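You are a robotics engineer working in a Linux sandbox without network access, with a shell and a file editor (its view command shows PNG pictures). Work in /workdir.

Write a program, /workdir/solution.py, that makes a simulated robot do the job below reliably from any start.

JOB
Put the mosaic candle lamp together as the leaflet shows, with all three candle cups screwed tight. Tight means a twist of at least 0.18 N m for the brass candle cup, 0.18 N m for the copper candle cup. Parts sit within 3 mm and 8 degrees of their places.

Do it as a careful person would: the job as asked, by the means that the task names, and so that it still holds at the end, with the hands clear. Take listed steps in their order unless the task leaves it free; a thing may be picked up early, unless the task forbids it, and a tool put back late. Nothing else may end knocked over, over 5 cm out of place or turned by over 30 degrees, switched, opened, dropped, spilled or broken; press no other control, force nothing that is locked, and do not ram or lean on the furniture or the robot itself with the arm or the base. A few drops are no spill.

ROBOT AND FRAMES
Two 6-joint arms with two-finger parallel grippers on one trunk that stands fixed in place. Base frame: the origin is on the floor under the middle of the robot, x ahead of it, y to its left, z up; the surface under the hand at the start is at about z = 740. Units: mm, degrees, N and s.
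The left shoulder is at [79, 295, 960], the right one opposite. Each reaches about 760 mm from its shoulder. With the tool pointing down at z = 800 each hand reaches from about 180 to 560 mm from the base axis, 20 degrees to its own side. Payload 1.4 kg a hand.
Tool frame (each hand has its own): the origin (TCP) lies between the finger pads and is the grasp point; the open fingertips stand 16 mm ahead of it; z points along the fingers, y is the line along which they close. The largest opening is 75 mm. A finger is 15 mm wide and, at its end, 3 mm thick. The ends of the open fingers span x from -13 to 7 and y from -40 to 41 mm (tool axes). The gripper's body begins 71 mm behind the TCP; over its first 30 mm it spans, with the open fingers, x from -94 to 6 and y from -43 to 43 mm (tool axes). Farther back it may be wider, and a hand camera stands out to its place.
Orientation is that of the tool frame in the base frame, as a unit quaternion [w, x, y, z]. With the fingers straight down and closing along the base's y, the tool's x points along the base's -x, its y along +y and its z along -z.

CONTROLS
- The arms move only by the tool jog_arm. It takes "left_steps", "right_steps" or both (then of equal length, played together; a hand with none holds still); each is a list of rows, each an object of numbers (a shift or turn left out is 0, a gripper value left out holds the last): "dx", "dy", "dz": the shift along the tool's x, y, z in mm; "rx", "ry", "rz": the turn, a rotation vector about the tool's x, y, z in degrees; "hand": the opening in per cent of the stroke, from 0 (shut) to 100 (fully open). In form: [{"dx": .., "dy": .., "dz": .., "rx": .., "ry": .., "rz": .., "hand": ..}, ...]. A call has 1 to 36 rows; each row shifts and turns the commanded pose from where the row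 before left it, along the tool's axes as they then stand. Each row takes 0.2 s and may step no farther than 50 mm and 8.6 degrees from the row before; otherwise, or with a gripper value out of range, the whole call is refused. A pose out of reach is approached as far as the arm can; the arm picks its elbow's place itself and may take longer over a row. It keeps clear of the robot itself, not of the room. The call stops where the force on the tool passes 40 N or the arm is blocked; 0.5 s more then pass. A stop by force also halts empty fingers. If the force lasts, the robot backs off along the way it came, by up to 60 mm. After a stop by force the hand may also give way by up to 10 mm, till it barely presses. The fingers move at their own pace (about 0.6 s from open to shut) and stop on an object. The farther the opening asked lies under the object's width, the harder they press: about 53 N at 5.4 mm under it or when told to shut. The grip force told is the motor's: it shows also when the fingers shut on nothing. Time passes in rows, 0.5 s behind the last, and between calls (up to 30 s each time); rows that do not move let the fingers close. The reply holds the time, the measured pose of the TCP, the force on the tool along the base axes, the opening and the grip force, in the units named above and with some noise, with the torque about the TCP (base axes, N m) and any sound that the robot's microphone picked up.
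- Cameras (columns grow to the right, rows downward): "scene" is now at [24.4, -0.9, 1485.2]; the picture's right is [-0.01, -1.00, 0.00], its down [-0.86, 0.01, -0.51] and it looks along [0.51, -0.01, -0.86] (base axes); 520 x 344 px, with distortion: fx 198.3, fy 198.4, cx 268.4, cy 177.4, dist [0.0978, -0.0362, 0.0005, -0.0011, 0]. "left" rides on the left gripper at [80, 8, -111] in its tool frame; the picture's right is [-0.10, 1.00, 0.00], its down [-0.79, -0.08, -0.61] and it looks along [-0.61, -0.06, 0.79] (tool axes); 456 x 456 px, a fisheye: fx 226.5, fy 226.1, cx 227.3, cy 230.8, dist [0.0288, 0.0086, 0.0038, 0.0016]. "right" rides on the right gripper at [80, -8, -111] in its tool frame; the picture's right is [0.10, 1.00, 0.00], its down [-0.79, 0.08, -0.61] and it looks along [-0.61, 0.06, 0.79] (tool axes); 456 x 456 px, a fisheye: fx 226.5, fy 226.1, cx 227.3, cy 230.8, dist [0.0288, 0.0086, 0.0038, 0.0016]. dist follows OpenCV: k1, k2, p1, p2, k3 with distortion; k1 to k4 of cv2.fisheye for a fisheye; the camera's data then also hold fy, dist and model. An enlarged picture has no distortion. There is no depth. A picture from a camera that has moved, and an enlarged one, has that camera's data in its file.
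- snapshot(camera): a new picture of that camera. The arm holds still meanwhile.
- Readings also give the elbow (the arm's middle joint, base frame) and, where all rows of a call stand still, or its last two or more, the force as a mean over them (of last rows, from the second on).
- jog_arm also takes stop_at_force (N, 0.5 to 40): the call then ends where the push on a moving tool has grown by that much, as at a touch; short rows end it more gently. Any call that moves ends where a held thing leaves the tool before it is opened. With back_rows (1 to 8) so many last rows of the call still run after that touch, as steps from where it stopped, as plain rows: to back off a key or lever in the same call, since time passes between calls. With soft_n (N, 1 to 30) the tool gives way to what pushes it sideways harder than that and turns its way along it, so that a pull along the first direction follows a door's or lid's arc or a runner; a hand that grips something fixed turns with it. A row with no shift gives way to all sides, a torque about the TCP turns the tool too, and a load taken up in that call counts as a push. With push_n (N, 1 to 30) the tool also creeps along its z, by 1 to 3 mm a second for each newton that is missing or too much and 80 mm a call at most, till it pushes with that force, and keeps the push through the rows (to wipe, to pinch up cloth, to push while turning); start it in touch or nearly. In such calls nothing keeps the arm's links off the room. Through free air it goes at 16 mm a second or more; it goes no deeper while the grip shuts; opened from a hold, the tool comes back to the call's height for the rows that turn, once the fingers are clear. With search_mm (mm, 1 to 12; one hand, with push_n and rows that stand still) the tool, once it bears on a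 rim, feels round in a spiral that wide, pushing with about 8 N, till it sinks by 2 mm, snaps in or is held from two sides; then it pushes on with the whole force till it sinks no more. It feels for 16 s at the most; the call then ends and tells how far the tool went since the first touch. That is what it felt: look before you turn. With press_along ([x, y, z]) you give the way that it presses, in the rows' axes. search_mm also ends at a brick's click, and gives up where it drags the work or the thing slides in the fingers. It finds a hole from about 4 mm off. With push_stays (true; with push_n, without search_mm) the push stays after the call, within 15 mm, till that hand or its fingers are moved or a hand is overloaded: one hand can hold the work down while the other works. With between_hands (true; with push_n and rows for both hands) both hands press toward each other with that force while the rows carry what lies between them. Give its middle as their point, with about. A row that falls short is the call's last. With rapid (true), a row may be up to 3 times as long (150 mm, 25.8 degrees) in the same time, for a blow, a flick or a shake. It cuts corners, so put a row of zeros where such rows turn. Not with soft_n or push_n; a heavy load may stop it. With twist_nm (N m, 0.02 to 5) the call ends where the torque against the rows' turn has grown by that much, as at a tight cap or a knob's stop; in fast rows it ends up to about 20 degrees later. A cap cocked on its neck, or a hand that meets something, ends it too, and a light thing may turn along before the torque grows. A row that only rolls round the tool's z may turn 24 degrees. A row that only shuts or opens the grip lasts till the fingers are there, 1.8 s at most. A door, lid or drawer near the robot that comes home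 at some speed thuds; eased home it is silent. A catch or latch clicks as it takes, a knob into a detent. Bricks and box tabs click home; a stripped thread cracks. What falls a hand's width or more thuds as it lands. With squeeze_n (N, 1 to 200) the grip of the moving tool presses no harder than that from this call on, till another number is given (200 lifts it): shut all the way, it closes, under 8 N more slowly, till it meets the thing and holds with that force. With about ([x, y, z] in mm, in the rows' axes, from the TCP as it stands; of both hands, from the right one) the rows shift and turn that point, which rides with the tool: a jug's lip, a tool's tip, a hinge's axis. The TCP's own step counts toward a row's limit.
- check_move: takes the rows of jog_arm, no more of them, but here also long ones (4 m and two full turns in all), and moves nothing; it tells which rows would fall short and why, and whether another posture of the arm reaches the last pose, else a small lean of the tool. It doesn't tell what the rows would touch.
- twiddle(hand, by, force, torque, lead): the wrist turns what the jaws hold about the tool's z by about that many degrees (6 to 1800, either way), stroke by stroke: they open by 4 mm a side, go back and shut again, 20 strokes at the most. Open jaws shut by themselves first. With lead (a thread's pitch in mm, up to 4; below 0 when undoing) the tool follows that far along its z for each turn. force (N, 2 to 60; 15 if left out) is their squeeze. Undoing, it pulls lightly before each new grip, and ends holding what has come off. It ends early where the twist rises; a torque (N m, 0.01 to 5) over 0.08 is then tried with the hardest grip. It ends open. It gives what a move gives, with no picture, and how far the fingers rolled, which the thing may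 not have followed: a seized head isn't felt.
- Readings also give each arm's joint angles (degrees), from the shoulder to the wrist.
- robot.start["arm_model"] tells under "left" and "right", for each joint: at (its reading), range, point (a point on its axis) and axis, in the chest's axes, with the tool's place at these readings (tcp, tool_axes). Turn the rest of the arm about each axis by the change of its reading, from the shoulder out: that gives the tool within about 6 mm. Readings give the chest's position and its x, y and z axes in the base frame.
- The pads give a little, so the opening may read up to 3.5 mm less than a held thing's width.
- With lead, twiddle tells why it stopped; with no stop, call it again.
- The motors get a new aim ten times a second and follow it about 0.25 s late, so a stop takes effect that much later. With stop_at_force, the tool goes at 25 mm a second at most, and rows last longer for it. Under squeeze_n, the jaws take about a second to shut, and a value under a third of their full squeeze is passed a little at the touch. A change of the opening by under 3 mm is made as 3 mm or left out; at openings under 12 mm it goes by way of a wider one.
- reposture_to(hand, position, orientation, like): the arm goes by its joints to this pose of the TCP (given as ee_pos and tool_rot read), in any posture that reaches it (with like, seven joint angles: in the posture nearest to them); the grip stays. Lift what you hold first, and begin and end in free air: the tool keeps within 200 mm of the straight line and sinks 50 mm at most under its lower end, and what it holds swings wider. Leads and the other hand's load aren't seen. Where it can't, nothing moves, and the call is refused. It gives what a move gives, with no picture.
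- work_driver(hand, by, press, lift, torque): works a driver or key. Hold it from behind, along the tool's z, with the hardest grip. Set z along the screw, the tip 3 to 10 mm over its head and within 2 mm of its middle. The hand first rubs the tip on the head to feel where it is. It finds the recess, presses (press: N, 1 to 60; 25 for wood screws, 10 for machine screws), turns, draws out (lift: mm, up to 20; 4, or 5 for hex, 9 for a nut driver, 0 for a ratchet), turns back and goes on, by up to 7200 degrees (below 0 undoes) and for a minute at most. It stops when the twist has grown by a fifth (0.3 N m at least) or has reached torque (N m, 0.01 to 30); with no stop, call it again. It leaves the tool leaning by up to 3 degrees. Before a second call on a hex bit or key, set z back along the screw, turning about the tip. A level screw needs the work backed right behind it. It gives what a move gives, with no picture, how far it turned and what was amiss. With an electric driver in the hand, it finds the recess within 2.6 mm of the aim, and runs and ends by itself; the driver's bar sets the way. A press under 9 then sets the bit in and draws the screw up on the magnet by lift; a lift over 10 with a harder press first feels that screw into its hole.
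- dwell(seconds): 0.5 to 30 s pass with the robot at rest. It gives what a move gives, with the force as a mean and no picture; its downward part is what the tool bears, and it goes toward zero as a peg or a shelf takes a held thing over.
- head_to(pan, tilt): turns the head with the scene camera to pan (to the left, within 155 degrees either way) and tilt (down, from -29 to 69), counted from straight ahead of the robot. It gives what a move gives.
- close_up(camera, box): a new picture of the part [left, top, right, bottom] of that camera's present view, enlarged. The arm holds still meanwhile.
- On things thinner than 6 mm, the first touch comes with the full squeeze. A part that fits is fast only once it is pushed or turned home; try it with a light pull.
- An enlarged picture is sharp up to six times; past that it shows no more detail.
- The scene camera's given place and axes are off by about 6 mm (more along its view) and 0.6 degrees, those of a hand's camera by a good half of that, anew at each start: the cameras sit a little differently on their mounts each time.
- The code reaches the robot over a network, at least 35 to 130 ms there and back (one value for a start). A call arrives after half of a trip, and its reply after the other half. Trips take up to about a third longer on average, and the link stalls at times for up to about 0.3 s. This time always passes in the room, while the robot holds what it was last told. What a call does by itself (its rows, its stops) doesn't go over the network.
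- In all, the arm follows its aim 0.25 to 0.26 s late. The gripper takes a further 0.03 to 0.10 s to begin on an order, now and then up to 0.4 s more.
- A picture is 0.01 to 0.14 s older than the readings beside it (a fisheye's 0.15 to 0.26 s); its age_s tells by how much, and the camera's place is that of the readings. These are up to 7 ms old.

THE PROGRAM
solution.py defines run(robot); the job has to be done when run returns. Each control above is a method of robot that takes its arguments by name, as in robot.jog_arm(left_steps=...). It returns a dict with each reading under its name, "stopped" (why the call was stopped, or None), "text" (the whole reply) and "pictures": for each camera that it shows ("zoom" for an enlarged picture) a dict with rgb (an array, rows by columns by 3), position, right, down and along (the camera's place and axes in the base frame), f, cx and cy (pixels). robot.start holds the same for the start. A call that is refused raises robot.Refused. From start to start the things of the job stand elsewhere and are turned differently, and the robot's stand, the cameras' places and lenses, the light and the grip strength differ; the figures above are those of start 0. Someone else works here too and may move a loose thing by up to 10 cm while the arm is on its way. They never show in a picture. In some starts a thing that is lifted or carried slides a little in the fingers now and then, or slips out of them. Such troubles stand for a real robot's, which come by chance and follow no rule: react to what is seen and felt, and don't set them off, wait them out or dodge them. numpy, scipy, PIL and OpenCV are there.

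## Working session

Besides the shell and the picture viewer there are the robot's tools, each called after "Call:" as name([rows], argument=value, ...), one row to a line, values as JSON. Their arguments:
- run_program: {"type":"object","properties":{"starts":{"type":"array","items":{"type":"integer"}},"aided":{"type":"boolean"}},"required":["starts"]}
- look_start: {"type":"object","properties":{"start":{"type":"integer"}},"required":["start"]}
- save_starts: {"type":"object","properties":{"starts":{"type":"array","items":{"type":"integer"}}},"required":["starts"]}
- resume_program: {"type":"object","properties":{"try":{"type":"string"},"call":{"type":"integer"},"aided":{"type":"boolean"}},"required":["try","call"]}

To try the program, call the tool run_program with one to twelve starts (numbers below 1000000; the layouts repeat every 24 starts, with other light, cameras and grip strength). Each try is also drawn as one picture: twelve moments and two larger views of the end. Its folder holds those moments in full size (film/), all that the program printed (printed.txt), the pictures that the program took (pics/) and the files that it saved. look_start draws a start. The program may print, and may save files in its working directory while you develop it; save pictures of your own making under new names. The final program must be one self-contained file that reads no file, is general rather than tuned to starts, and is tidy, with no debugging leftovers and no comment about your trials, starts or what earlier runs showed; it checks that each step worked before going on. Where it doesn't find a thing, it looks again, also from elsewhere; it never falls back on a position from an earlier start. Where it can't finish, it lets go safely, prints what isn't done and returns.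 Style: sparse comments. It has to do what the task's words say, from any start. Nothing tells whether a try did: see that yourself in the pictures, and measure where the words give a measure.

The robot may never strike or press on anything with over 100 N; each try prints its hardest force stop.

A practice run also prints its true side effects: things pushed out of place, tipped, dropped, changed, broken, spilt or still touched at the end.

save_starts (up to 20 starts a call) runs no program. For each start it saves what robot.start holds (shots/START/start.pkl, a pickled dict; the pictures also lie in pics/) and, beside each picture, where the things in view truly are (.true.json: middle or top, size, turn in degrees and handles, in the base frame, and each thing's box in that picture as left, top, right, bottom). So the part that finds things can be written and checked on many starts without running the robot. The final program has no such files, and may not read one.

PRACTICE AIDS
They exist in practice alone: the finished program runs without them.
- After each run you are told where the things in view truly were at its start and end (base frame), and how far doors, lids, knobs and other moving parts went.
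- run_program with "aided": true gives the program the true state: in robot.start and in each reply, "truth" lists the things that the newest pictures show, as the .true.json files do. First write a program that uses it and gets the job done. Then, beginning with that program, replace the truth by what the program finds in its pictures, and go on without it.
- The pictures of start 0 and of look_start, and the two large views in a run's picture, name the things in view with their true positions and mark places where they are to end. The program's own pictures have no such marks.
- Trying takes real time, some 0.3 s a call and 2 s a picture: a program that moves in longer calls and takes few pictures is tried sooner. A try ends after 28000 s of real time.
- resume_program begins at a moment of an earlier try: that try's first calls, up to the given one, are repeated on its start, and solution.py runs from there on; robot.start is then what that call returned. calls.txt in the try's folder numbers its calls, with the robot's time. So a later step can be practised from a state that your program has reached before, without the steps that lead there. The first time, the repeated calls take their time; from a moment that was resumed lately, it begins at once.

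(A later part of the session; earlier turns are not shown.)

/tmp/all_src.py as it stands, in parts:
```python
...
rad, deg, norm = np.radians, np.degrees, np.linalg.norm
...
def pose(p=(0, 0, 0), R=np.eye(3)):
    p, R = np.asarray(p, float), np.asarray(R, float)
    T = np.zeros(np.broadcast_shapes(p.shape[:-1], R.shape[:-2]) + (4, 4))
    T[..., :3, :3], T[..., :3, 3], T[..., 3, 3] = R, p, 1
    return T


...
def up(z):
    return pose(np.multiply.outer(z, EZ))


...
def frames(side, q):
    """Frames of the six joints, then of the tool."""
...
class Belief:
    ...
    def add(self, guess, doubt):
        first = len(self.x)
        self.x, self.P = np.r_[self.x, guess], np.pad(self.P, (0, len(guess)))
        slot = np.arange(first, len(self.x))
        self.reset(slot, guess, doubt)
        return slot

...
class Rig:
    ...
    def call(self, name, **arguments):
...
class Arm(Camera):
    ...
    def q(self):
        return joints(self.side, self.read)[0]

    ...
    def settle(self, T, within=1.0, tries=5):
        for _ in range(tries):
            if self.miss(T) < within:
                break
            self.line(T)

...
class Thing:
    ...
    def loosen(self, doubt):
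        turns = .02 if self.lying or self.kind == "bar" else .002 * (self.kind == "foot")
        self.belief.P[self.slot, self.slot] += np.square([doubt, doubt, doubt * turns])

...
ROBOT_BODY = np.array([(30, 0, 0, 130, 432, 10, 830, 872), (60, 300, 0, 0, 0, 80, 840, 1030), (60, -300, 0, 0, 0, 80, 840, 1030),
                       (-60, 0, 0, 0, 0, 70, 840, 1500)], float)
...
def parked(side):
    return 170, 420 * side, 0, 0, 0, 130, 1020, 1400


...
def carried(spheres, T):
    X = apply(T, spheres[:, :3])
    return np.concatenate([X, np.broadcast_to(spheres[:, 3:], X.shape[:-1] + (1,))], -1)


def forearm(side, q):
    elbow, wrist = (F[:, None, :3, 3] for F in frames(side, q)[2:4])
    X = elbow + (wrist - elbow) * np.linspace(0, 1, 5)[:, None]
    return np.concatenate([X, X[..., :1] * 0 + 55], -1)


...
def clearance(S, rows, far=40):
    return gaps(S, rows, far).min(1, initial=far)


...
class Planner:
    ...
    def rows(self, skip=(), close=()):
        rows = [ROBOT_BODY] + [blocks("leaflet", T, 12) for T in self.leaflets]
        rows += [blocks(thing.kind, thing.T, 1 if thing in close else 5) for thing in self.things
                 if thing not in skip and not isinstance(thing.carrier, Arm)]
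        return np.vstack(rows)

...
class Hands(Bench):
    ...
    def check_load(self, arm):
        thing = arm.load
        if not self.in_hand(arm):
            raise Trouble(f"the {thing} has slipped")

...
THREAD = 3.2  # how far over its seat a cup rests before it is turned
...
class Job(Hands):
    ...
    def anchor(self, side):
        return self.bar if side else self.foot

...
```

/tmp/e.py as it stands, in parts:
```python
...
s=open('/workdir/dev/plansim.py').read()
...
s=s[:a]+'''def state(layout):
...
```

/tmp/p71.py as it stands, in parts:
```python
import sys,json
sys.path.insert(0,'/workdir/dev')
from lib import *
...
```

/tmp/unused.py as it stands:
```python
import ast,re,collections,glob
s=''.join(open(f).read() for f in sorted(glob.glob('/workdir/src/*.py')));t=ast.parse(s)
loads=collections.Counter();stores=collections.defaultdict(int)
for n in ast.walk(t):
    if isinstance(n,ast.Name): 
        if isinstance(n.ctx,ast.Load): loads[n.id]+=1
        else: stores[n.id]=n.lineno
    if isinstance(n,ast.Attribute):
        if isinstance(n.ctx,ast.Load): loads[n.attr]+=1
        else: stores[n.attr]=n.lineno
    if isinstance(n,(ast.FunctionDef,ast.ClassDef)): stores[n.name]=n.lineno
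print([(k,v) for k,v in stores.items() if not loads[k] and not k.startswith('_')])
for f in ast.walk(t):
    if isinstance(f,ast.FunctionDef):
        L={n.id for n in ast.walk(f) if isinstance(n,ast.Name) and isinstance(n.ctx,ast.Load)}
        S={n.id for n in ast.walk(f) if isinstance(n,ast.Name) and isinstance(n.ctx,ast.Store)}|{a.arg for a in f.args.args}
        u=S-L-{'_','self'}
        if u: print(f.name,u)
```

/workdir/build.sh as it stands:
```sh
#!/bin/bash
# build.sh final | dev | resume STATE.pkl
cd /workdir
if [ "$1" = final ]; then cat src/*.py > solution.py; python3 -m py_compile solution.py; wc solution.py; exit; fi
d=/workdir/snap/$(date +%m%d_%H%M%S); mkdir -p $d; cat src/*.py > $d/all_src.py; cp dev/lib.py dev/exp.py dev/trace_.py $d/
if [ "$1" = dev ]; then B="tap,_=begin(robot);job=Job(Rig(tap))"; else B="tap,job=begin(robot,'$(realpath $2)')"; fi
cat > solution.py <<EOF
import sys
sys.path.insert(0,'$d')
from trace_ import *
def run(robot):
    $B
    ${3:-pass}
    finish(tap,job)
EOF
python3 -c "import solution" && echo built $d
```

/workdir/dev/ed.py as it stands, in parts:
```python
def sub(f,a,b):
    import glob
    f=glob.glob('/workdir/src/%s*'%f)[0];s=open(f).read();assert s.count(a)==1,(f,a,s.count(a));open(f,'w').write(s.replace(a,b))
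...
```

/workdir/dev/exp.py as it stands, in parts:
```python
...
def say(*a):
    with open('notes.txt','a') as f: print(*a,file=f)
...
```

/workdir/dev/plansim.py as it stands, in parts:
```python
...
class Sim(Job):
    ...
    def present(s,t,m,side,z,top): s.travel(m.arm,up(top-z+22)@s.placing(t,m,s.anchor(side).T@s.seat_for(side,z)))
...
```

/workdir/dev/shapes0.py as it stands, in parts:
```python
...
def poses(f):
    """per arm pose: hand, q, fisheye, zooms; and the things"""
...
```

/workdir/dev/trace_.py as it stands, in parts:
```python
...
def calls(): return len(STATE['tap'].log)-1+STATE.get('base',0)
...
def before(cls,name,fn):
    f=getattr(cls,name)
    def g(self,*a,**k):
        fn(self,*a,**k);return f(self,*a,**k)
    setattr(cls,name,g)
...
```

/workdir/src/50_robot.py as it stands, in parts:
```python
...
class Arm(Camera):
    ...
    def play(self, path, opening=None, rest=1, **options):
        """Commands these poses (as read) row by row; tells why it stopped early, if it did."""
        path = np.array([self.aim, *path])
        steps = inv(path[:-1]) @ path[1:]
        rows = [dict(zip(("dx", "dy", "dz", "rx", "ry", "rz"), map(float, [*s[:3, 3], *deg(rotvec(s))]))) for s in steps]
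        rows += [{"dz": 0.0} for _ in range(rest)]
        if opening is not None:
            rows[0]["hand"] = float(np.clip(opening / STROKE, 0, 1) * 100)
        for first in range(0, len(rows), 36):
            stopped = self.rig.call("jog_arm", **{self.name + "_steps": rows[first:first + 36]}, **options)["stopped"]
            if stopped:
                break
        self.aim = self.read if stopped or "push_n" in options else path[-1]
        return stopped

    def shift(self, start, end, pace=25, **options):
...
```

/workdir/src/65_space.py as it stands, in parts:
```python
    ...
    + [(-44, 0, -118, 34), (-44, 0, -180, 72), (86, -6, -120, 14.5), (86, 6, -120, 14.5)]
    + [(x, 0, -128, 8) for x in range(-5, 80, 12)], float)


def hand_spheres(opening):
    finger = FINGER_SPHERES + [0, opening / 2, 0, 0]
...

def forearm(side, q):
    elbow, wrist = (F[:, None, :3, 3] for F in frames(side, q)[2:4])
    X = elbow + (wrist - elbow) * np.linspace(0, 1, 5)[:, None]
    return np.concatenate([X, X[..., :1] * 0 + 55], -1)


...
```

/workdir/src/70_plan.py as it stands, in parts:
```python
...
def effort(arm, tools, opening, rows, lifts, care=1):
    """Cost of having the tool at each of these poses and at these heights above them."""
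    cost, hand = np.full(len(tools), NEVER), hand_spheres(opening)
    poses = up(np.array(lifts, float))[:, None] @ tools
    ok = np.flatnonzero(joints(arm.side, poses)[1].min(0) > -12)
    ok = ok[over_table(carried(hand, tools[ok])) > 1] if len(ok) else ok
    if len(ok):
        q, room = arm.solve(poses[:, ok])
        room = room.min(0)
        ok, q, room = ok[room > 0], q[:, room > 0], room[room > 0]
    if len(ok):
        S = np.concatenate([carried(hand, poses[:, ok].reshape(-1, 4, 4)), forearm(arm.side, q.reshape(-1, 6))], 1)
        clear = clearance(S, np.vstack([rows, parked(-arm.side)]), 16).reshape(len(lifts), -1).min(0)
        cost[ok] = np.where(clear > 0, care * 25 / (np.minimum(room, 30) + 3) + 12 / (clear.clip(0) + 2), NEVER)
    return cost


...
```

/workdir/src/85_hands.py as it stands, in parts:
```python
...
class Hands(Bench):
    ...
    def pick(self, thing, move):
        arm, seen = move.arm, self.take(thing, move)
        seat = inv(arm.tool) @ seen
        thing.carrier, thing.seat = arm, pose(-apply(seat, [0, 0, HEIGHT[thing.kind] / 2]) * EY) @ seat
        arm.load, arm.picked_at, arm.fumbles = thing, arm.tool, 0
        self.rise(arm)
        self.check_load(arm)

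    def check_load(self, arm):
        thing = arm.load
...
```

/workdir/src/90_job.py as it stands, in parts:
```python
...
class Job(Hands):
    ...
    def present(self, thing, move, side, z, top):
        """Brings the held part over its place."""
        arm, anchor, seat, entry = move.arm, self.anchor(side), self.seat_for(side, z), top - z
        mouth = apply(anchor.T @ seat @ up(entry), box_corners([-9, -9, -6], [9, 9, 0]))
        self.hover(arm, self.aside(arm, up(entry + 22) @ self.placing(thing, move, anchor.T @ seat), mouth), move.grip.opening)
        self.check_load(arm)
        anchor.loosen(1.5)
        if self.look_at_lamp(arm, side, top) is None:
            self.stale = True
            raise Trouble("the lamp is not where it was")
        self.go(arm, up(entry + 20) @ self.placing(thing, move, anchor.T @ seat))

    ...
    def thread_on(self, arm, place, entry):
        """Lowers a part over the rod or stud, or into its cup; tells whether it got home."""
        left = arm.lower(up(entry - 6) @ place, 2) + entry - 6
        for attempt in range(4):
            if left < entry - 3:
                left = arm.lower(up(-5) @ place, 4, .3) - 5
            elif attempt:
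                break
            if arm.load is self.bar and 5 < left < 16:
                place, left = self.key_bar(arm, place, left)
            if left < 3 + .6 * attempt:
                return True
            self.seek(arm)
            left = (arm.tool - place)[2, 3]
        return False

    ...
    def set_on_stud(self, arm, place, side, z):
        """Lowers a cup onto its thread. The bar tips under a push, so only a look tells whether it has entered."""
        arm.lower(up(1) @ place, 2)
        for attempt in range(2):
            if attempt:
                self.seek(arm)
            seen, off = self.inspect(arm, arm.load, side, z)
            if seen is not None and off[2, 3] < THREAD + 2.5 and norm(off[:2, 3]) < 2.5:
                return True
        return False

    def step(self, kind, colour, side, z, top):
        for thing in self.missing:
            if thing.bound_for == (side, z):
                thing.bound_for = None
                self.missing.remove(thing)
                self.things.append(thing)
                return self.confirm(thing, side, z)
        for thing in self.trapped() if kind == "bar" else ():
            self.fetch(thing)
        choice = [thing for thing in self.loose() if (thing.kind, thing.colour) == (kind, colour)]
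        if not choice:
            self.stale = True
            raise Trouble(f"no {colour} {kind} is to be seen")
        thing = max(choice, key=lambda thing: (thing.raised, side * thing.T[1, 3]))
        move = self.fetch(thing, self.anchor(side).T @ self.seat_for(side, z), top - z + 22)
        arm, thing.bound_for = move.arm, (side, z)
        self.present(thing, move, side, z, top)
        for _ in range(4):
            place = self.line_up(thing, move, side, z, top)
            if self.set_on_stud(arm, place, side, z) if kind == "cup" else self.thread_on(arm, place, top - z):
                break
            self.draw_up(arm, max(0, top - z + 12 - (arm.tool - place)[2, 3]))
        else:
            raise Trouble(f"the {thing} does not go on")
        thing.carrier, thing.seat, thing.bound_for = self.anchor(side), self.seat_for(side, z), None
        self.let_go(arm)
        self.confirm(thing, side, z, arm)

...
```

```bash
cd /workdir; cat dev/ed.py; cat > /tmp/e1.py <<'EOF'
import sys
sys.path.insert(0,'/workdir/dev')
from ed import *
sub('65','''def forearm(side, q):
    elbow, wrist = (F[:, None, :3, 3] for F in frames(side, q)[2:4])
    X = elbow + (wrist - elbow) * np.linspace(0, 1, 5)[:, None]
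    return np.concatenate([X, X[..., :1] * 0 + 55], -1)
''','''def forearm(side, q):
    F = frames(side, q)
    return np.concatenate([carried(FOREARM_SPHERES, F[2]), carried(WRIST_MOTOR, F[4])], 1)
''')
sub('65','''    + [(x, 0, -128, 8) for x in range(-5, 80, 12)], float)
''','''    + [(x, 0, -128, 8) for x in range(-5, 80, 12)], float)
FOREARM_SPHERES = np.linspace([0, 0, 0, 55], [245, 0, 60, 55], 5)
WRIST_MOTOR = np.array([(0, 0, 62, 42)], float)
''')
sub('70','''        S = np.concatenate([carried(hand, poses[:, ok].reshape(-1, 4, 4)), forearm(arm.side, q.reshape(-1, 6))], 1)
        clear = clearance(S, np.vstack([rows, parked(-arm.side)]), 16).reshape(len(lifts), -1).min(0)
''','''        poses, q = poses[:, ok].reshape(-1, 4, 4), q.reshape(-1, 6)
        clear = clearance(np.concatenate([carried(hand, poses), forearm(arm.side, q)], 1), np.vstack([rows, parked(-arm.side)]), 16)
        # The robot keeps clear of itself by its readings, however far these are off.
        near = (clear > 0) & (poses[:, 0, 3] < 330)
        if near.any():
            clear[near] = np.minimum(clear[near], clearance(carried(hand, frames(arm.side, q[near])[6]), ROBOT_BODY, 16) + 2)
        clear = clear.reshape(len(lifts), -1).min(0)
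''')
sub('50','''        for first in range(0, len(rows), 36):
            stopped = self.rig.call("jog_arm", **{self.name + "_steps": rows[first:first + 36]}, **options)["stopped"]
            if stopped:
                break
        self.aim = self.read if stopped or "push_n" in options else path[-1]
        return stopped
''','''        self.aim, strayed = self.read, "push_n" in options
        for first in range(0, len(rows), 36):
            reply = self.rig.call("jog_arm", **{self.name + "_steps": rows[first:first + 36]}, **options)
            strayed = strayed or reply["stopped"] or "out of reach" in reply["text"]
            if reply["stopped"]:
                break
        self.aim = self.read if strayed else path[-1]
        return reply["stopped"]
''')
sub('90','''        """Brings the held part over its place."""
''','''        """Brings the held part over its place, and finds the lamp anew: a touch may have swung the bar."""
''')
sub('90','''        self.present(thing, move, side, z, top)
        for _ in range(4):
            place = self.line_up''','''        for attempt in range(4):
            self.anchor(side).loosen(4 if attempt else 1.5)
            self.present(thing, move, side, z, top)
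            place = self.line_up''')
sub('90','''        self.check_load(arm)
        anchor.loosen(1.5)
        if self.look_at_lamp''','''        self.check_load(arm)
        if self.look_at_lamp''')
sub('90','''            if seen is not None and off[2, 3] < THREAD + 2.5 and norm(off[:2, 3]) < 2.5:
                return True
''','''            if seen is None or norm(off[:2, 3]) > 3.5:
                break
            if off[2, 3] < THREAD + 2.5 and norm(off[:2, 3]) < 2.5:
                return True
''')
EOF
python3 /tmp/e1.py; python3 /tmp/p71.py | grep clear; cat dev/plansim.py | head -50; ls runs/045_start1049/*.pkl | tr '\n' ' '
```

```text
def sub(f,a,b):
    import glob
    f=glob.glob('/workdir/src/%s*'%f)[0];s=open(f).read();assert s.count(a)==1,(f,a,s.count(a));open(f,'w').write(s.replace(a,b))
def between_(f,a,b,new):
    import glob
    f=glob.glob('/workdir/src/%s*'%f)[0];s=open(f).read();i=s.index(a);j=s.index(b,i);open(f,'w').write(s[:i]+new+s[j:])
  clear rod [0.42] body [38.11]
  clear rod [-11.43] body [39.12]
  clear rod [-13.72] body [30.71]
  clear rod [-13.72] body [25.56]
"""Runs the job's logic without a robot, with noise, moved things and slips."""
import sys;sys.path.insert(0,'/workdir/dev')
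from lib import *
import lib,time,traceback

def tl(T): return '%d/%d'%(deg(heading(-T[:3,0])),-deg(np.arcsin(T[2,0])))
def drop(thing,xy,rng,pitch=None):
    if pitch is None: seat=thing.seat
    else: seat=resting(thing.kind,pitch)
    thing.put(pose([*xy,TABLE])@spin(2,rng.uniform(-3.14,3.14) if pitch is not None else thing.belief.x[thing.slot[2]]+rng.normal()*.15),seat)
class Sim(Job):
    def free_place(s,thing,centre,reach,pitch=None,margin=12):
        old=(s.rig.belief.x[thing.slot].copy(),thing.seat)
        for _ in range(60):
            a=s.rng.uniform(0,6.28);xy=centre+s.rng.uniform(*reach)*np.array([np.cos(a),np.sin(a)])
            drop(thing,xy,s.rng,pitch)
            far=min(norm(xy-shoulder(k)[:2]) for k in(1,-1))
            if clearance(carried(SKIN[thing.kind],thing.T[None]),s.rows([thing]))[0]>margin and 235<xy[0] and far<max(s.farthest,min(norm(centre-shoulder(k)[:2]) for k in(1,-1))) and abs(xy[1])<560: return True
        s.rig.belief.x[thing.slot],thing.seat=old
    def travel(s,arm,T,opening=None):
        q,room=arm.solve(T)
        if room<-3: raise Trouble('cannot reach')
        s.route(arm,q,max(arm.gap,opening or 0));arm.read=arm.aim=frames(arm.side,q)[6]
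        if opening: s.gap(arm,opening)
    def gap(s,arm,g): s.rig.reply[arm.name+'_finger_gap']=g
    def at(s,arm,T): arm.read=arm.aim=arm.reading_at(T)
    def survey(s): s.stale=False;[s.park(a) for a in s.rig.arms]
    def square_rod(s,*a): pass
    def back_off(s,arm): pass
    def in_hand(s,arm): return True
    def take(s,t,m):
        t.grips_tried[m.arm.name,m.grip.key]+=1;s.use(m.arm);s.travel(m.arm,up(lifts_for(t.kind)[-1])@t.T@m.hold,m.grip.opening);s.moves+=1
        if s.moves>70: raise SystemError('too many moves')
        if s.moves==s.disturb_at and t is not s.foot and t.carrier is None:
            s.free_place(t,t.T[:2,3].copy(),(50,100));s.stale=True;raise Trouble('moved %s>%s'%(t,t.middle[:2].round()))
        s.log.append(f"{t.kind}@%d,%d{'!' if m.final else '~' if m.place.ndim>2 else ''}:{m.arm.name[0]} {tl(t.T@m.hold)}>{tl(m.place if m.place.ndim==2 else m.place[-1])}"%tuple(t.middle[:2])+('' if m.final else '@%d,%d'%tuple(m.goal[:2,3]))+' w%d %.0f'%(m.grip.width,m.cost))
        s.worst=max(s.worst,m.cost)
    def pick(s,t,m):
        s.take(t,m);a=m.arm
        if s.rng.random()<s.slip:
            P=PITCHES[t.kind];s.free_place(t,t.middle[:2],(0,40),P[0] if s.rng.random()<.4 else P[s.rng.integers(len(P))],2);s.stale=True
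            raise Trouble('slipped %s>%s %d'%(t,t.middle[:2].round(),lean(t.T)))
        t.carrier,t.seat,a.load,a.picked_at,a.fumbles=a,inv(t.T@m.hold)@t.T,t,t.T@m.hold,0;s.gap(a,m.grip.width-3)
    def set_down(s,t,m):
        a=m.arm;s.travel(a,up(100)@s.placing(t,m,m.goal));seat=resting(t.kind,min(PITCHES[t.kind],key=lambda p:abs(p-lean(m.goal))))
        t.put(pose(t.middle+s.rng.normal(size=3)*(8 if t.lying else 2))@spin(2,heading(t.T[:3,0 if m.goal[2,2]>.9 else 2])),seat);a.load=None
    def unload(s,arm):
        t=arm.load;arm.fumbles+=1;m=arm.fumbles<3 and s.carry(t)
        if m: return s.set_down(t,m)
        T=arm.picked_at@t.seat;s.log.append('PUTBACK');t.put(pose([*T[:2,3],TABLE]),inv(pose([*T[:2,3],TABLE]))@T);arm.load=None
runs/045_start1049/log.pkl runs/045_start1049/state_00.pkl runs/045_start1049/state_00u0.pkl runs/045_start1049/state_00u1.pkl runs/045_start1049/state_00u2.pkl runs/045_start1049/state_01.pkl runs/045_start1049/state_02.pkl runs/045_start1049/state_03.pkl runs/045_start1049/state_04.pkl runs/045_start1049/state_05.pkl runs/045_start1049/state_06.pkl runs/045_start1049/state_07.pkl runs/045_start1049/state_07s.pkl runs/045_start1049/state_08.pkl runs/045_start1049/state_08s.pkl runs/045_start1049/state_09.pkl runs/045_start1049/state_09s.pkl runs/045_start1049/state_10.pkl runs/045_start1049/state_11.pkl runs/045_start1049/state_12.pkl runs/045_start1049/state_13.pkl runs/045_start1049/state_14.pkl runs/045_start1049/state_15.pkl runs/045_start1049/state_16.pkl 
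```

```bash
cd /workdir; sed -n 50,140p dev/plansim.py | cut -c1-220
```

```text
        T=arm.picked_at@t.seat;s.log.append('PUTBACK');t.put(pose([*T[:2,3],TABLE]),inv(pose([*T[:2,3],TABLE]))@T);arm.load=None
    def slide(s,t,m):
        s.take(t,m);s.at(m.arm,up(lifts_for(t.kind)[-1])@m.place[-1])
        t.put(pose(s.rng.normal(size=3)*10)@m.goal@spin(2,s.rng.normal()*(.2 if t is s.foot else .08)),doubt=1);return 8
    def push(s,t,m):
        t.grips_tried[m.arm.name,m.grip.key]+=1;s.use(m.arm);s.travel(m.arm,up(100)@m.place[0],0);s.moves+=1
        d=(m.goal-t.T)[:2,3];d=d-unit(d)*12;T=m.place[1]
        s.log.append('PUSH %s %d,%d from %d,%d head %d tilt %d run %d cost %.0f'%(m.arm.name,*d,*t.middle[:2],deg(heading(T[:3,2])),180-lean(T),norm(m.place[0]-T),m.cost))
        s.free_place(t,t.middle[:2]+d*s.rng.uniform(.7,1),(0,12),margin=-4);s.stale=True;raise Trouble('pushed')
    def present(s,t,m,side,z,top): s.travel(m.arm,up(top-z+22)@s.placing(t,m,s.anchor(side).T@s.seat_for(side,z)))
    def line_up(s,t,m,side,z,top): return righted(m.place,t,s.anchor(side).T@s.seat_for(side,z))
    def thread_on(s,*a): return True
    set_on_stud=thread_on
    def let_go(s,arm): arm.load=None
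    def confirm(s,t,side,z,arm=None): s.enrol(t,side,z,t.T)
    def screw(s,cup,side,z):
        arm,first,last=s.widest_stroke(cup);s.use(arm);s.travel(arm,pose(cup.T[:3,3]+63*EZ)@aimed(rad(first),0),42);s.log.append('screw %d'%(first-last));s.slack_cup,s.done=None,s.done+1
        s.stroke=min(s.stroke,first-last)
def state(layout):
    f=sorted(f for f in glob.glob('/workdir/runs/*_start*/state_00u0.pkl') if int(f.split('_start')[1].split('/')[0])%24==layout)[-1]
    job,_=pickle.load(open(f,'rb'))
    if 'leaflets' not in job.__dict__: job.leaflets=[T@pose([s.low[0],s.low[1]+210,0]) for s,T in job.walls]
    if 'rim' not in job.__dict__:
        i,j=np.nonzero(job.top);job.rim=ConvexHull(np.c_[950-i,760-j][::7]).equations
        if layout==23:
            job.leaflets=[pose([862,-181,740])@spin(2,rad(-48.5))]
            for t in job.missing: t.put(pose([189,-209,740]));job.things.append(t)
            job.missing=[]
    for t in job.things+job.missing: t.__dict__.setdefault('strayed',False)
    return job
def invent(job,rng,turned):
    """A new layout: each part near where a part of its kind stands in some known layout."""
    if not os.path.exists('/tmp/pool.pkl'):
        pool=collections.defaultdict(list)
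        for k in range(23):
            j=state(k);pool['leaflet'].append(j.leaflets[0])
            for t in j.things: pool[t.kind].append((t.middle[:2],heading(t.T[:3,0])))
        pickle.dump(pool,open('/tmp/pool.pkl','wb'))
    pool=pickle.load(open('/tmp/pool.pkl','rb'))
    M=spin(2,rad(turned))@pose([rng.uniform(50,90)*bool(turned),rng.uniform(-40,40)*bool(turned),0])
    job.leaflets=[M@pool['leaflet'][rng.integers(23)]];X=apply(M,[[x,y,0] for x in(100,900) for y in(-620,660)])[:,:2]
    G=np.array([a+(b-a)*t for a in X for b in X for t in np.linspace(0,1,200)]);job.rim=ConvexHull(G[G[:,0]>188]).equations
    things,job.things=job.things,[]
    for t in sorted(things,key=lambda t:-EXTENT[t.kind][1][0]):
        for _ in range(3000):
            xy,yaw=pool[t.kind][rng.integers(len(pool[t.kind]))];xy=apply(M,[*(xy+rng.normal(size=2)*(35+_/20)),0])[:2]
            t.put(pose([*xy,TABLE])@spin(2,rad(turned)+yaw+rng.normal()*.2 if t.kind=='bar' else rng.uniform(0,6.28)),resting(t.kind,PITCHES[t.kind][0]),1)
            if clearance(carried(SKIN[t.kind],t.T[None]),job.rows())[0]>17 and xy[0]>(172 if turned else 228) and min(norm(xy-shoulder(k)[:2]) for k in(1,-1))<738 and job.inland(t.kind,t.T)>(-30 if turned else 0): break
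        job.things.append(t)
def sim(layout,seed,verbose=False):
    job=state(layout%23 if layout>23 else layout)
    if layout>23: invent(job,np.random.default_rng(layout),0 if layout<1000 else 45 if layout%2 else -45)
    job.__class__=Sim;job.rng=rng=np.random.default_rng(seed*100+layout)
    for a in job.rig.arms:
        if 'read' not in a.__dict__: a.read=a.reported
    job.rig.reply=dict(job.rig.reply);job.log=[];job.moves=0;job.worst=0;job.stroke=999;job.disturb_at=rng.integers(1,26);job.slip=.1*(seed%2)
    job.farthest=max(min(norm(t.middle[:2]-shoulder(k)[:2]) for k in(1,-1)) for t in job.things)
    job.rig.belief.x[job.foot.slot[2]]=rng.uniform(0,1.57)
    for t in job.loose(): job.rig.belief.x[t.slot[:2]]+=rng.normal(size=2)*2
    ti=Trouble.__init__;Trouble.__init__=lambda s,*a:(ti(s,*a),job.log.append('T:'+a[0]))[0];t0=time.time();res='ok'
    if job.missing: res='missing'
    else:
      try: job.assemble()
      except Trouble as e: res='FAIL %s'%e
      except Exception as e: res='CRASH '+traceback.format_exc()[-400:]
    Trouble.__init__=ti
    T=collections.Counter(l for l in job.log if l[:2] in('T:','PU'))
    print(layout,seed,res,'done',job.done,'moves',job.moves,'worst %.0f'%job.worst,'stroke %d'%job.stroke,'%.0fs'%(time.time()-t0),' | '.join(job.log) if verbose else dict(T),flush=True)
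    return job
if __name__=='__main__':
    for seed in eval(sys.argv[2]):
        for layout in eval(sys.argv[1]): sim(layout,seed,len(sys.argv)>3)
```

```bash
cd /workdir; (python3 dev/plansim.py "range(24)" "[0]" > /tmp/ps0.txt 2>&1 &) ; grep CHECKPOINT runs/045_start1048/notes.txt | tr '\n' ';'; cat >> dev/trace_.py <<'EOF'
def spoil(offsets):
    """The first line-up of each step is off by the next of these."""
    f=Job.line_up;seen=set();offsets=list(offsets)
    def g(s,t,m,side,z,top):
        place=f(s,t,m,side,z,top)
        if s.done not in seen and offsets:
            seen.add(s.done);place=pose([*offsets.pop(0),0])@place;m.arm.settle(up(top-z+12)@place,1.5);say('SPOILT',calls(),t)
        return place
    Job.line_up=g
before(Job,'present',lambda s,t,*a:say('PRESENT',calls(),t))
EOF
./build.sh resume runs/045_start1048/state_05.pkl "spoil([(9,0),(0,10),(5,0),(-7,0),(0,6),(11,0)]);del STEPS[11:]"
```

```text
CHECKPOINT 00u2 call 11;CHECKPOINT 00u1 call 33;CHECKPOINT 00u0 call 53;CHECKPOINT 00 call 113;CHECKPOINT 01 call 172;CHECKPOINT 02 call 233;CHECKPOINT 03 call 372;CHECKPOINT 04 call 421;CHECKPOINT 05 call 465;CHECKPOINT 05 call 483;CHECKPOINT 06 call 532;CHECKPOINT 07 call 577;CHECKPOINT 07s call 691;CHECKPOINT 08 call 753;CHECKPOINT 08s call 864;CHECKPOINT 09 call 924;CHECKPOINT 09s call 1034;CHECKPOINT 10 call 1100;CHECKPOINT 11 call 1144;CHECKPOINT 12 call 1185;CHECKPOINT 13 call 1232;CHECKPOINT 14 call 1282;CHECKPOINT 15 call 1331;CHECKPOINT 16 call 1378;built /workdir/snap/1227_233344
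```

Call:
resume_program(try="045_start1048", call=483, aided=true)

```text
start 1048: the program ran to its end; ended at 2134 s after 1046 calls; force stops 0; side effects: none; picture: runs/050_start1048/film.png
truly, at the start (base frame, mm): lamp foot middle [366.0, -59.0, 826.0], turned -73.0 degrees; brass bell middle [508.0, 230.0, 753.0], turned 59.0 degrees; painted ball middle [410.0, 191.0, 762.0], turned -134.0 degrees; arm bar middle [633.0, 307.0, 752.0], turned -98.0 degrees; brass column middle [615.0, 99.0, 762.0], turned 62.0 degrees; drip pan middle [388.0, 297.0, 746.0], turned -156.0 degrees; short candle middle [638.0, -132.0, 761.0], turned -172.0 degrees; blue mosaic shade middle [491.0, -444.0, 780.0], turned -112.0 degrees; drip pan middle [435.0, 103.0, 746.0], turned 170.0 degrees; short candle middle [472.0, -179.0, 761.0], turned 41.0 degrees; blue mosaic shade middle [667.0, -291.0, 780.0], turned -164.0 degrees; drip pan middle [531.0, 354.0, 746.0], turned -99.0 degrees; short candle middle [288.0, -207.0, 761.0], turned -8.0 degrees; red mosaic shade middle [440.0, -264.0, 780.0], turned 93.0 degrees; brass candle cup middle [724.0, -98.0, 754.0], turned 76.0 degrees; brass candle cup middle [556.0, -316.0, 754.0], turned 107.0 degrees
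truly, at the end (base frame, mm): lamp foot middle [291.0, -2.0, 826.0], turned -89.0 degrees; brass bell middle [291.0, -2.0, 785.0], turned 29.0 degrees; painted ball middle [291.0, -2.0, 820.0], turned 26.0 degrees; arm bar middle [291.0, -2.0, 854.0], turned 91.0 degrees; drip pan middle [291.0, -1.0, 905.0], turned 145.0 degrees; short candle middle [403.0, -364.0, 761.0], turned 157.0 degrees; blue mosaic shade middle [491.0, -444.0, 780.0], turned -112.0 degrees; drip pan middle [293.0, -96.0, 860.0], turned 139.0 degrees; short candle middle [290.0, 93.0, 895.0], turned 33.0 degrees; blue mosaic shade middle [443.0, 123.0, 780.0], turned -78.0 degrees; drip pan middle [289.0, 93.0, 860.0], turned -146.0 degrees; short candle middle [288.0, -207.0, 761.0], turned -8.0 degrees; red mosaic shade middle [440.0, -264.0, 780.0], turned 93.0 degrees; brass candle cup middle [289.0, 93.0, 875.0], turned -80.0 degrees; brass candle cup middle [293.0, -97.0, 875.0], turned -42.0 degrees; copper candle cup middle [291.0, -2.0, 920.0], turned -34.0 degrees
Trying again: the brass pan is not in its place.
Trying again: the brass cup lies otherwise than it seemed.
Trying again: the brass cup sits badly in the hand.
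Trying again: the brass cup lies otherwise than it seemed.
Trying again: the brass cup has been pushed aside.
Trying again: the brass cup has been pushed aside.
The brass cup is tight at 0.42 N m.
The brass cup is tight at 0.39 N m.
The copper cup is tight at 0.46 N m.
```

```bash
cd /workdir; ./build.sh final; grep -vE "^  fit|^  seat|ANGLES|LAMP|stroke|^TIME|took|tighten" runs/050_start1048/notes.txt | cut -c1-170 | head -120; cat /tmp/ps0.txt | cut -c1-170
```

```text
  2335  15063 117077 solution.py
TAKE 483 brass pan [455. 174. 746.] left 70/0 > 41/0 [291. -95. 854.] w 59.5 cost 11
  lies True brass pan lean 0 (array([ 2.7, -3.9,  0. ]), 170.0, 0)
  lower 494 4.0/3.6 3.4/3.3 left 0.1 miss [ 0.38  0.22  0.1   0.04 -0.02  0.04] F [0.5, -0.2, 0.7]
PRESENT 497 brass pan
SPOILT 508 brass pan
  lower 517 2.0/3.0 2.0/0.5 2.0/2.5 2.0/2.3 2.0/2.4 2.0/1.7 2.0/0.3 2.0/3.3 2.0/1.5 left 0.6 miss [-0.09 -0.06  0.62 -0.05 -0.13 -0.07] F [0.8, 0.6, 2.9]
  lower 520 4.0/1.7 4.0/2.3 -3.2/-1.1 left 9.7 miss [-0.77 -0.35  9.72 -0.66  0.49  0.21] F [-1.1, 1.9, 5.6]
  seek 521 ['the left tool went since the first touch: [-8.2, 2.5, -0.6]'] gap 57.1
  lower 526 4.0/1.5 4.0/3.4 4.0/3.2 2.3/1.3 2.0/1.0 left 0.1 miss [-3.69  1.32  0.1  -0.27  0.13  0.19] F [-1.8, 1.2, 5.3]
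  inspect 530 brass pan (array([-1.9,  2. ,  6.9]), 2.3)
  inspect 534 brass pan (array([-0.5,  2.4,  4.3]), 1.8)
  inspect 537 brass pan (array([-2.7,  2.9,  5.6]), 1.6)
  inspect 540 brass pan (array([ 3.9,  2.1, 12.4]), 4.6)
TROUBLE 540 the brass pan is not in its place
TAKE 540 brass pan [294. -94. 860.] right 141/0 > 141/0 [293. -95. 854.] w 59.5 cost 10
  lies True brass pan lean 0 (array([ 1.6, -1.7, -0.4]), 143.0, 0)
  lower 552 4.0/1.5 4.0/5.5 left 0.0 miss [-0.3  -0.49  0.03  0.03 -0.11  0.36] F [0.9, 0.7, 0.6]
PRESENT 563 brass pan
  lower 583 2.0/1.5 2.0/1.7 2.0/2.2 2.0/1.9 2.0/1.9 2.0/1.9 2.0/1.7 2.0/2.7 2.0/1.7 left 0.3 miss [ 0.21  0.15  0.3  -0.05  0.02  0.1 ] F [-0.7, -1.1, 0.5]
  lower 589 4.0/4.0 4.0/5.0 3.4/0.9 2.5/1.8 2.0/1.3 -3.7/-1.3 left 0.7 miss [ 0.01 -1.1   0.72 -0.13 -0.2  -0.26] F [-2.7, -1.7, 3.8]
  inspect 593 brass pan (array([-2.4, -4.3, 10.5]), 3.9)
  inspect 596 brass pan (array([-0.2,  1.6,  3.2]), 1.8)
CHECKPOINT 06 call 596
TAKE 596 brass pan [385. 301. 746.] left 60/15 > -38/15 [289.  -0. 899.] w 59.5 cost 10
  lower 608 4.0/3.7 4.0/3.7 2.0/2.0 left -1.2 miss [-0.2  -0.29 -1.2  -0.03  0.26  0.1 ] F [-2.5, 1.1, 1.5]
PRESENT 611 brass pan
SPOILT 628 brass pan
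  lower 637 2.0/0.9 2.0/2.3 2.0/1.8 2.0/3.4 2.0/1.6 2.0/1.8 2.0/0.5 2.0/0.7 -3.5/-0.5 left 5.7 miss [-0.2   0.46  5.65 -0.19 -0.15  0.01] F [-2.6, 2.9, 0.8]
  seek 638 ['the left tool went since the first touch: [-3.0, -3.5, -0.2]'] gap 58.0
PRESENT 639 brass pan
  lower 664 2.0/2.8 2.0/1.9 2.0/2.9 2.0/0.5 2.0/0.9 2.0/1.2 2.0/2.5 2.0/1.8 2.0/1.3 2.0/2.4 left 0.2 miss [ 0.14 -0.09  0.15  0.18  0.16 -0.12] F [-0.7, 0.0, 1.1]
  lower 668 4.0/3.9 4.0/3.8 4.0/0.9 -4.1/-0.6 left 5.1 miss [ 0.18  0.25  5.14 -0.3  -0.15 -0.04] F [-1.6, 0.9, 5.2]
  inspect 672 brass pan (array([-0.6, -0.1, -0.4]), 0.4)
CHECKPOINT 07 call 672
TAKE 672 brass cup [723. -96. 754.] right -3/53 > 16/53 [ 386. -436.  753.] w 34.0 cost 34
  lies False brass cup lean 88 (array([5.3, 0.9, 2.3]), 76.0, 88)
TROUBLE 675 the brass cup lies otherwise than it seemed
TAKE 676 brass cup [719. -99. 752.] right -2/53 > -57/53 [ 395. -412.  753.] w 34.0 cost 34
  lies True brass cup lean 88 (array([5.3, 0.9, 2.3]), 76.0, 88)
  lower 692 4.0/2.5 2.0/2.0 left -0.3 miss [ 0.21  0.02 -0.31 -0.16  0.08 -0.06] F [-0.4, 0.2, 0.2]
TROUBLE 696 the brass cup sits badly in the hand
  lower 722 3.0/1.5 3.0/2.3 3.0/3.2 3.0/2.5 3.0/2.4 3.0/4.5 3.0/2.8 3.0/1.9 3.0/5.3 3.0/3.7 3.0/7.0 3.0/2.2 3.0/-2.8 3.0/1.0 3.0/9.0 3.0/-0.0 3.0/2.0 3.0/1.2 3.0/0.5 3.0/
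CHECKPOINT 07 call 724
SURVEY 734 17 missing []
CHECKPOINT 07 call 734
TAKE 734 brass cup [723. -95. 754.] right 10/53 > -57/53 [ 395. -412.  753.] w 34.0 cost 36
  lies False brass cup lean 84 (array([4.9, 0.1, 2.2]), 164.0, 85)
TROUBLE 737 the brass cup lies otherwise than it seemed
PUSH 738 brass cup [719. -96. 752.] right 73/25 [[678.0, -72.0, 758.0], [678.0, -72.0, 758.0], [724.0, -111.0, 758.0]] cost 42
TROUBLE 757 the brass cup has been pushed aside
SURVEY 769 17 missing []
CHECKPOINT 07 call 769
TAKE 769 white candle [ 636. -131.  764.] right 40/42 > 20/42 [ 400. -360.  740.] w 18 cost 15
  lower 781 4.0/0.4 4.0/3.5 3.8/3.3 left 0.4 miss [-1.45  0.13  0.4   0.03  0.46  0.18] F [-0.5, -0.6, 0.8]
  lower 799 3.0/2.2 3.0/2.7 3.0/3.4 3.0/3.5 3.0/1.6 3.0/1.0 3.0/0.2 -5.4/-1.3 left 6.6 miss [ 2.37  0.02  6.64  0.03 -0.6  -0.02] F [0.8, -0.8, 0.0]
  set white candle truth (array([ 3.7, -1.4, -3. ]), 157.0, 0)
TAKE 802 blue shade [ 663. -289.  780.] right -9/42 > 70/42 [440. 120. 740.] w 60 cost 15
  lower 813 4.0/3.7 3.5/3.8 left -0.3 miss [-0.51  0.36 -0.33  0.05 -0.02 -0.06] F [-0.3, -0.3, 0.9]
  lower 832 3.0/2.7 3.0/1.6 3.0/3.4 3.0/2.4 3.0/3.3 3.0/0.9 3.0/0.6 -4.1/-1.2 left 5.8 miss [-0.03  2.31  5.85  0.35 -0.06  0.2 ] F [-3.0, -2.3, 0.6]
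  set blue shade truth (array([ 3.1, -0.4,  0. ]), -78.0, 0)
PUSH 835 brass cup [ 748. -100.  754.] right 110/0 [[742.0, -69.0, 756.0], [742.0, -69.0, 756.0], [724.0, -167.0, 756.0]] cost -4
TROUBLE 854 the brass cup has been pushed aside
SURVEY 866 17 missing []
CHECKPOINT 07 call 866
TAKE 866 brass cup [ 741. -186.  754.] right 24/53 > -25/53 [ 568. -185.  753.] w 34.0 cost 37
  lies True brass cup lean 88 (array([ 2.3, -0.3, -0.6]), 28.0, 88)
  lower 876 4.0/2.3 4.0/6.2 left 0.7 miss [-0.95  0.3   0.66 -0.18 -0.04  0.28] F [-1.4, 0.6, 1.0]
  lower 895 3.0/3.4 3.0/2.4 3.0/2.4 3.0/3.1 3.0/3.8 3.0/0.9 3.0/0.3 -4.4/-1.5 left 5.1 miss [ 3.71 -0.49  5.13 -0.14 -1.06 -0.44] F [-0.2, -0.3, 0.4]
  set brass cup truth (array([ 5.2, -2.7, -0.6]), -22.0, 88)
TAKE 898 brass cup [ 565. -200.  754.] right 60/44 > 70/-43 [ 240. -400.  740.] w 27 cost 20
  lies True brass cup lean 88 (array([ 5.2, -2.7, -0.6]), -22.0, 88)
  lower 910 4.0/5.1 2.7/1.2 2.0/2.6 left -1.1 miss [ 1.84  0.02 -1.05 -0.01 -0.42  0.2 ] F [-2.7, 0.8, 1.1]
  lower 928 3.0/3.1 3.0/2.5 3.0/3.9 3.0/0.8 3.0/0.3 -4.6/-1.2 left 9.8 miss [ 1.17 -0.63  9.76 -0.44 -0.15  0.28] F [0.0, -0.7, -0.3]
  set brass cup truth (array([ 6. , -0.7,  0. ]), 54.0, 0)
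TAKE 931 brass cup [ 242. -400.  757.] right -79/0 > 163/0 [283.  94. 858.] w 28 cost 12
  lies True brass cup lean 0 (array([ 6. , -0.7,  0. ]), 54.0, 0)
  lower 943 4.0/4.0 4.0/3.1 2.0/2.4 left -1.5 miss [-0.41  0.79 -1.48  0.31  0.13 -0.13] F [-0.8, 0.3, 0.3]
PRESENT 946 brass cup
SPOILT 960 brass cup
  lower 974 2.0/1.1 2.0/1.0 2.0/0.2 2.0/1.5 2.0/2.7 2.0/0.6 2.0/2.3 2.0/3.0 2.0/2.4 2.0/0.9 2.0/0.7 2.0/0.4 2.0/1.5 -3.5/-1.1 left 1.3 miss [ 1.59  0.11  1.27  0.09 -0.36
  inspect 975 brass cup (array([-0.3, -5.8,  9.4]), 4.6)
PRESENT 977 brass cup
  lower 998 2.0/4.3 2.0/2.2 2.0/-2.5 2.0/2.2 2.0/0.7 2.0/2.6 2.0/4.0 2.0/1.4 2.0/1.8 2.0/0.9 2.0/0.8 2.0/0.6 -3.1/-0.6 left 1.5 miss [ 0.82  0.06  1.49 -0.12 -0.34 -0.05]
  inspect 999 brass cup (array([ 0.4, -0.9,  3.3]), 0.4)
  inspect 1003 brass cup (array([ 0.4, -0.8,  3.4]), 0.5)
CHECKPOINT 07s call 1003
  inspect 1007 brass cup (array([ 0.1, -0.1,  3.6]), 0.6)
  inspect 1015 brass cup (array([-0.1, -0.3,  2.6]), 0.2)
  inspect 1022 brass cup (array([-0.1, -0.3,  1.9]), 0.3)
  inspect 1028 brass cup (array([-0.1, -0.4,  1.2]), 0.1)
  inspect 1034 brass cup (array([ 0.2, -0.4,  0.5]), 0.8)
  inspect 1045 brass cup (array([-0.2, -0.1,  0.3]), 0.2)
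  inspect 1056 brass cup (array([-0.2, -0. ,  0.2]), 0.4)
CHECKPOINT 08 call 1059
TAKE 1059 brass cup [ 551. -317.  754.] right 105/-1 > 23/-1 [ 356. -433.  753.] w 27 cost 27
  lies True brass cup lean 88 (array([4.5, 1. , 0.4]), 107.0, 88)
  lower 1073 4.0/3.6 4.0/4.6 2.0/2.2 left -1.1 miss [-0.7  -1.14 -1.13 -0.37  0.07 -0.27] F [0.1, -0.4, 0.8]
  lower 1088 3.0/3.5 3.0/3.8 3.0/3.0 3.0/2.0 3.0/1.7 -3.2/-0.6 left 6.8 miss [-0.39 -0.14  6.8  -0.28  0.07  0.16] F [2.3, -0.3, 3.5]
  set brass cup truth (array([4.9, 1. , 0.4]), 100.0, 85)
TAKE 1091 brass cup [ 339. -436.  754.] right 23/44 > 70/-43 [ 240. -400.  740.] w 27 cost 19
  lies True brass cup lean 88 (array([4.9, 1. , 0.4]), 100.0, 85)
  lower 1102 4.0/3.0 4.0/4.1 left 0.7 miss [ 0.73  1.06  0.68 -0.04 -0.41  0.41] F [0.3, -0.6, 0.1]
  lower 1120 3.0/2.7 3.0/3.1 3.0/2.6 3.0/2.6 3.0/1.9 3.0/0.9 3.0/0.4 -4.9/-0.7 left 6.3 miss [ 0.01 -0.82  6.34 -0.58  0.22  0.34] F [0.5, -0.9, -1.1]
  set brass cup truth (array([ 4.8, -0.7,  0. ]), 92.0, 0)
TAKE 1123 brass cup [ 240. -400.  757.] right -99/0 > 139/0 [293. -96. 858.] w 28 cost 11
  lower 1133 4.0/3.6 4.0/3.4 left 0.7 miss [-0.19 -0.39  0.66  0.14 -0.11 -0.26] F [0.2, -0.1, 0.5]
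PRESENT 1136 brass cup
SPOILT 1146 brass cup
  lower 1160 2.0/0.7 2.0/1.3 2.0/1.1 2.0/2.0 2.0/2.5 2.0/2.6 2.0/1.6 2.0/0.5 2.0/2.6 2.0/1.1 2.0/1.3 2.0/1.2 2.0/0.9 -3.1/-1.0 left 1.0 miss [ 3.    0.2   1.05  0.1  -1.0
  inspect 1161 brass cup (array([0.2, 6.3, 9. ]), 5.7)
PRESENT 1163 brass cup
  lower 1183 2.0/0.8 2.0/2.1 2.0/1.9 2.0/2.5 2.0/1.1 2.0/1.9 2.0/3.6 2.0/1.0 2.0/2.0 2.0/0.7 2.0/1.3 2.0/1.6 left -0.8 miss [ 1.17 -0.7  -0.83 -0.51 -0.67 -0.06] F [-0.7,
  inspect 1184 brass cup (array([0.2, 0.2, 2.2]), 1.3)
  inspect 1188 brass cup (array([-0.9, -0.6,  3.5]), 0.2)
CHECKPOINT 08s call 1188
  inspect 1191 brass cup (array([-0.6, -0.8,  3.9]), 0.3)
  inspect 1199 brass cup (array([-0.3, -1.6,  4.2]), 2.0)
  inspect 1206 brass cup (array([-0.7, -0.6,  2. ]), 0.3)
  inspect 1212 brass cup (array([-0.7, -0.6,  1.3]), 0.2)
  inspect 1219 brass cup (array([-0.9, -0.8,  0.9]), 1.0)
Trying again: moved copper cup>[291. 412.].
0 0 ok done 16 moves 29 worst 34 stroke 228 80s {'T:moved copper cup>[291. 412.]': 1}
Trying again: moved brass cup>[ 573. -356.].
1 0 ok done 16 moves 26 worst 30 stroke 228 79s {'T:moved brass cup>[ 573. -356.]': 1}
Trying again: moved white candle>[ 558. -389.].
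2 0 ok done 16 moves 26 worst 31 stroke 228 64s {'T:moved white candle>[ 558. -389.]': 1}
Trying again: moved blue shade>[665.  46.].
3 0 ok done 16 moves 24 worst 33 stroke 228 61s {'T:moved blue shade>[665.  46.]': 1}
Trying again: moved copper cup>[ 243. -325.].
4 0 ok done 16 moves 28 worst 31 stroke 232 75s {'T:moved copper cup>[ 243. -325.]': 1}
Trying again: moved copper cup>[ 595. -308.].
5 0 ok done 16 moves 25 worst 28 stroke 228 63s {'T:moved copper cup>[ 595. -308.]': 1}
Trying again: moved brass cup>[ 274. -220.].
6 0 ok done 16 moves 29 worst 33 stroke 88 99s {'T:moved brass cup>[ 274. -220.]': 1}
Trying again: moved white candle>[694.  24.].
7 0 ok done 16 moves 29 worst 28 stroke 228 80s {'T:moved white candle>[694.  24.]': 1}
Trying again: moved brass cup>[ 490. -193.].
8 0 ok done 16 moves 31 worst 30 stroke 228 103s {'T:moved brass cup>[ 490. -193.]': 1}
Trying again: moved brass pan>[389. 297.].
9 0 ok done 16 moves 25 worst 20 stroke 232 50s {'T:moved brass pan>[389. 297.]': 1}
Trying again: moved copper cup>[389. 279.].
10 0 ok done 16 moves 28 worst 31 stroke 232 71s {'T:moved copper cup>[389. 279.]': 1}
11 0 ok done 16 moves 23 worst 22 stroke 232 50s {}
Trying again: moved brass cup>[ 448. -159.].
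12 0 ok done 16 moves 26 worst 27 stroke 228 68s {'T:moved brass cup>[ 448. -159.]': 1}
Trying again: moved white candle>[502. -98.].
13 0 ok done 16 moves 28 worst 29 stroke 228 73s {'T:moved white candle>[502. -98.]': 1}
Trying again: moved brass bar>[592.  18.].
14 0 ok done 16 moves 27 worst 29 stroke 228 71s {'T:moved brass bar>[592.  18.]': 1}
Trying again: moved red shade>[ 539. -428.].
15 0 ok done 16 moves 25 worst 29 stroke 228 56s {'T:moved red shade>[ 539. -428.]': 1}
Trying again: moved brass cup>[ 561. -396.].
16 0 ok done 16 moves 25 worst 34 stroke 228 63s {'T:moved brass cup>[ 561. -396.]': 1}
Trying again: moved copper cup>[359. -95.].
17 0 ok done 16 moves 26 worst 28 stroke 228 64s {'T:moved copper cup>[359. -95.]': 1}
Trying again: moved blue shade>[ 397. -425.].
18 0 ok done 16 moves 25 worst 31 stroke 228 68s {'T:moved blue shade>[ 397. -425.]': 1}
Trying again: moved red shade>[ 491. -381.].
19 0 ok done 16 moves 31 worst 36 stroke 228 108s {'T:moved red shade>[ 491. -381.]': 1}
Trying again: moved white candle>[ 376. -180.].
20 0 ok done 16 moves 27 worst 30 stroke 228 56s {'T:moved white candle>[ 376. -180.]': 1}
Trying again: moved brass bar>[531. 288.].
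21 0 ok done 16 moves 26 worst 30 stroke 228 42s {'T:moved brass bar>[531. 288.]': 1}
Trying again: moved white candle>[ 332. -124.].
22 0 ok done 16 moves 24 worst 27 stroke 228 37s {'T:moved white candle>[ 332. -124.]': 1}
Trying again: moved painted ball>[ 379. -193.].
23 0 ok done 16 moves 28 worst 36 stroke 228 46s {'T:moved painted ball>[ 379. -193.]': 1}
```

```bash
cd /workdir; ./build.sh final; python3 /tmp/unused.py; cp solution.py sol_v051.py; rm -rf /tmp/src_v051; cp -r src /tmp/src_v051; diff sol_v047.py solution.py; awk 'length>160' solution.py | wc -l
```

```text
  2335  15063 117077 solution.py
[]
edges {'eye'}
edges {'eye', 'step'}
664a665
>         self.aim, strayed = self.read, "push_n" in options
666,667c667,669
<             stopped = self.rig.call("jog_arm", **{self.name + "_steps": rows[first:first + 36]}, **options)["stopped"]
<             if stopped:
---
>             reply = self.rig.call("jog_arm", **{self.name + "_steps": rows[first:first + 36]}, **options)
>             strayed = strayed or reply["stopped"] or "out of reach" in reply["text"]
>             if reply["stopped"]:
669,670c671,672
<         self.aim = self.read if stopped or "push_n" in options else path[-1]
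<         return stopped
---
>         self.aim = self.read if strayed else path[-1]
>         return reply["stopped"]
1081a1084,1085
> FOREARM_SPHERES = np.linspace([0, 0, 0, 55], [245, 0, 60, 55], 5)
> WRIST_MOTOR = np.array([(0, 0, 62, 42)], float)
1095,1097c1099,1100
<     elbow, wrist = (F[:, None, :3, 3] for F in frames(side, q)[2:4])
<     X = elbow + (wrist - elbow) * np.linspace(0, 1, 5)[:, None]
<     return np.concatenate([X, X[..., :1] * 0 + 55], -1)
---
>     F = frames(side, q)
>     return np.concatenate([carried(FOREARM_SPHERES, F[2]), carried(WRIST_MOTOR, F[4])], 1)
1250,1251c1253,1259
<         S = np.concatenate([carried(hand, poses[:, ok].reshape(-1, 4, 4)), forearm(arm.side, q.reshape(-1, 6))], 1)
<         clear = clearance(S, np.vstack([rows, parked(-arm.side)]), 16).reshape(len(lifts), -1).min(0)
---
>         poses, q = poses[:, ok].reshape(-1, 4, 4), q.reshape(-1, 6)
>         clear = clearance(np.concatenate([carried(hand, poses), forearm(arm.side, q)], 1), np.vstack([rows, parked(-arm.side)]), 16)
>         # The robot keeps clear of itself by its readings, however far these are off.
>         near = (clear > 0) & (poses[:, 0, 3] < 330)
>         if near.any():
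>             clear[near] = np.minimum(clear[near], clearance(carried(hand, frames(arm.side, q[near])[6]), ROBOT_BODY, 16) + 2)
>         clear = clear.reshape(len(lifts), -1).min(0)
2120c2128
<         """Brings the held part over its place."""
---
>         """Brings the held part over its place, and finds the lamp anew: a touch may have swung the bar."""
2125d2132
<         anchor.loosen(1.5)
2179c2186,2188
<             if seen is not None and off[2, 3] < THREAD + 2.5 and norm(off[:2, 3]) < 2.5:
---
>             if seen is None or norm(off[:2, 3]) > 3.5:
>                 break
>             if off[2, 3] < THREAD + 2.5 and norm(off[:2, 3]) < 2.5:
2199,2200c2208,2210
<         self.present(thing, move, side, z, top)
<         for _ in range(4):
---
>         for attempt in range(4):
>             self.anchor(side).loosen(4 if attempt else 1.5)
>             self.present(thing, move, side, z, top)
0
```

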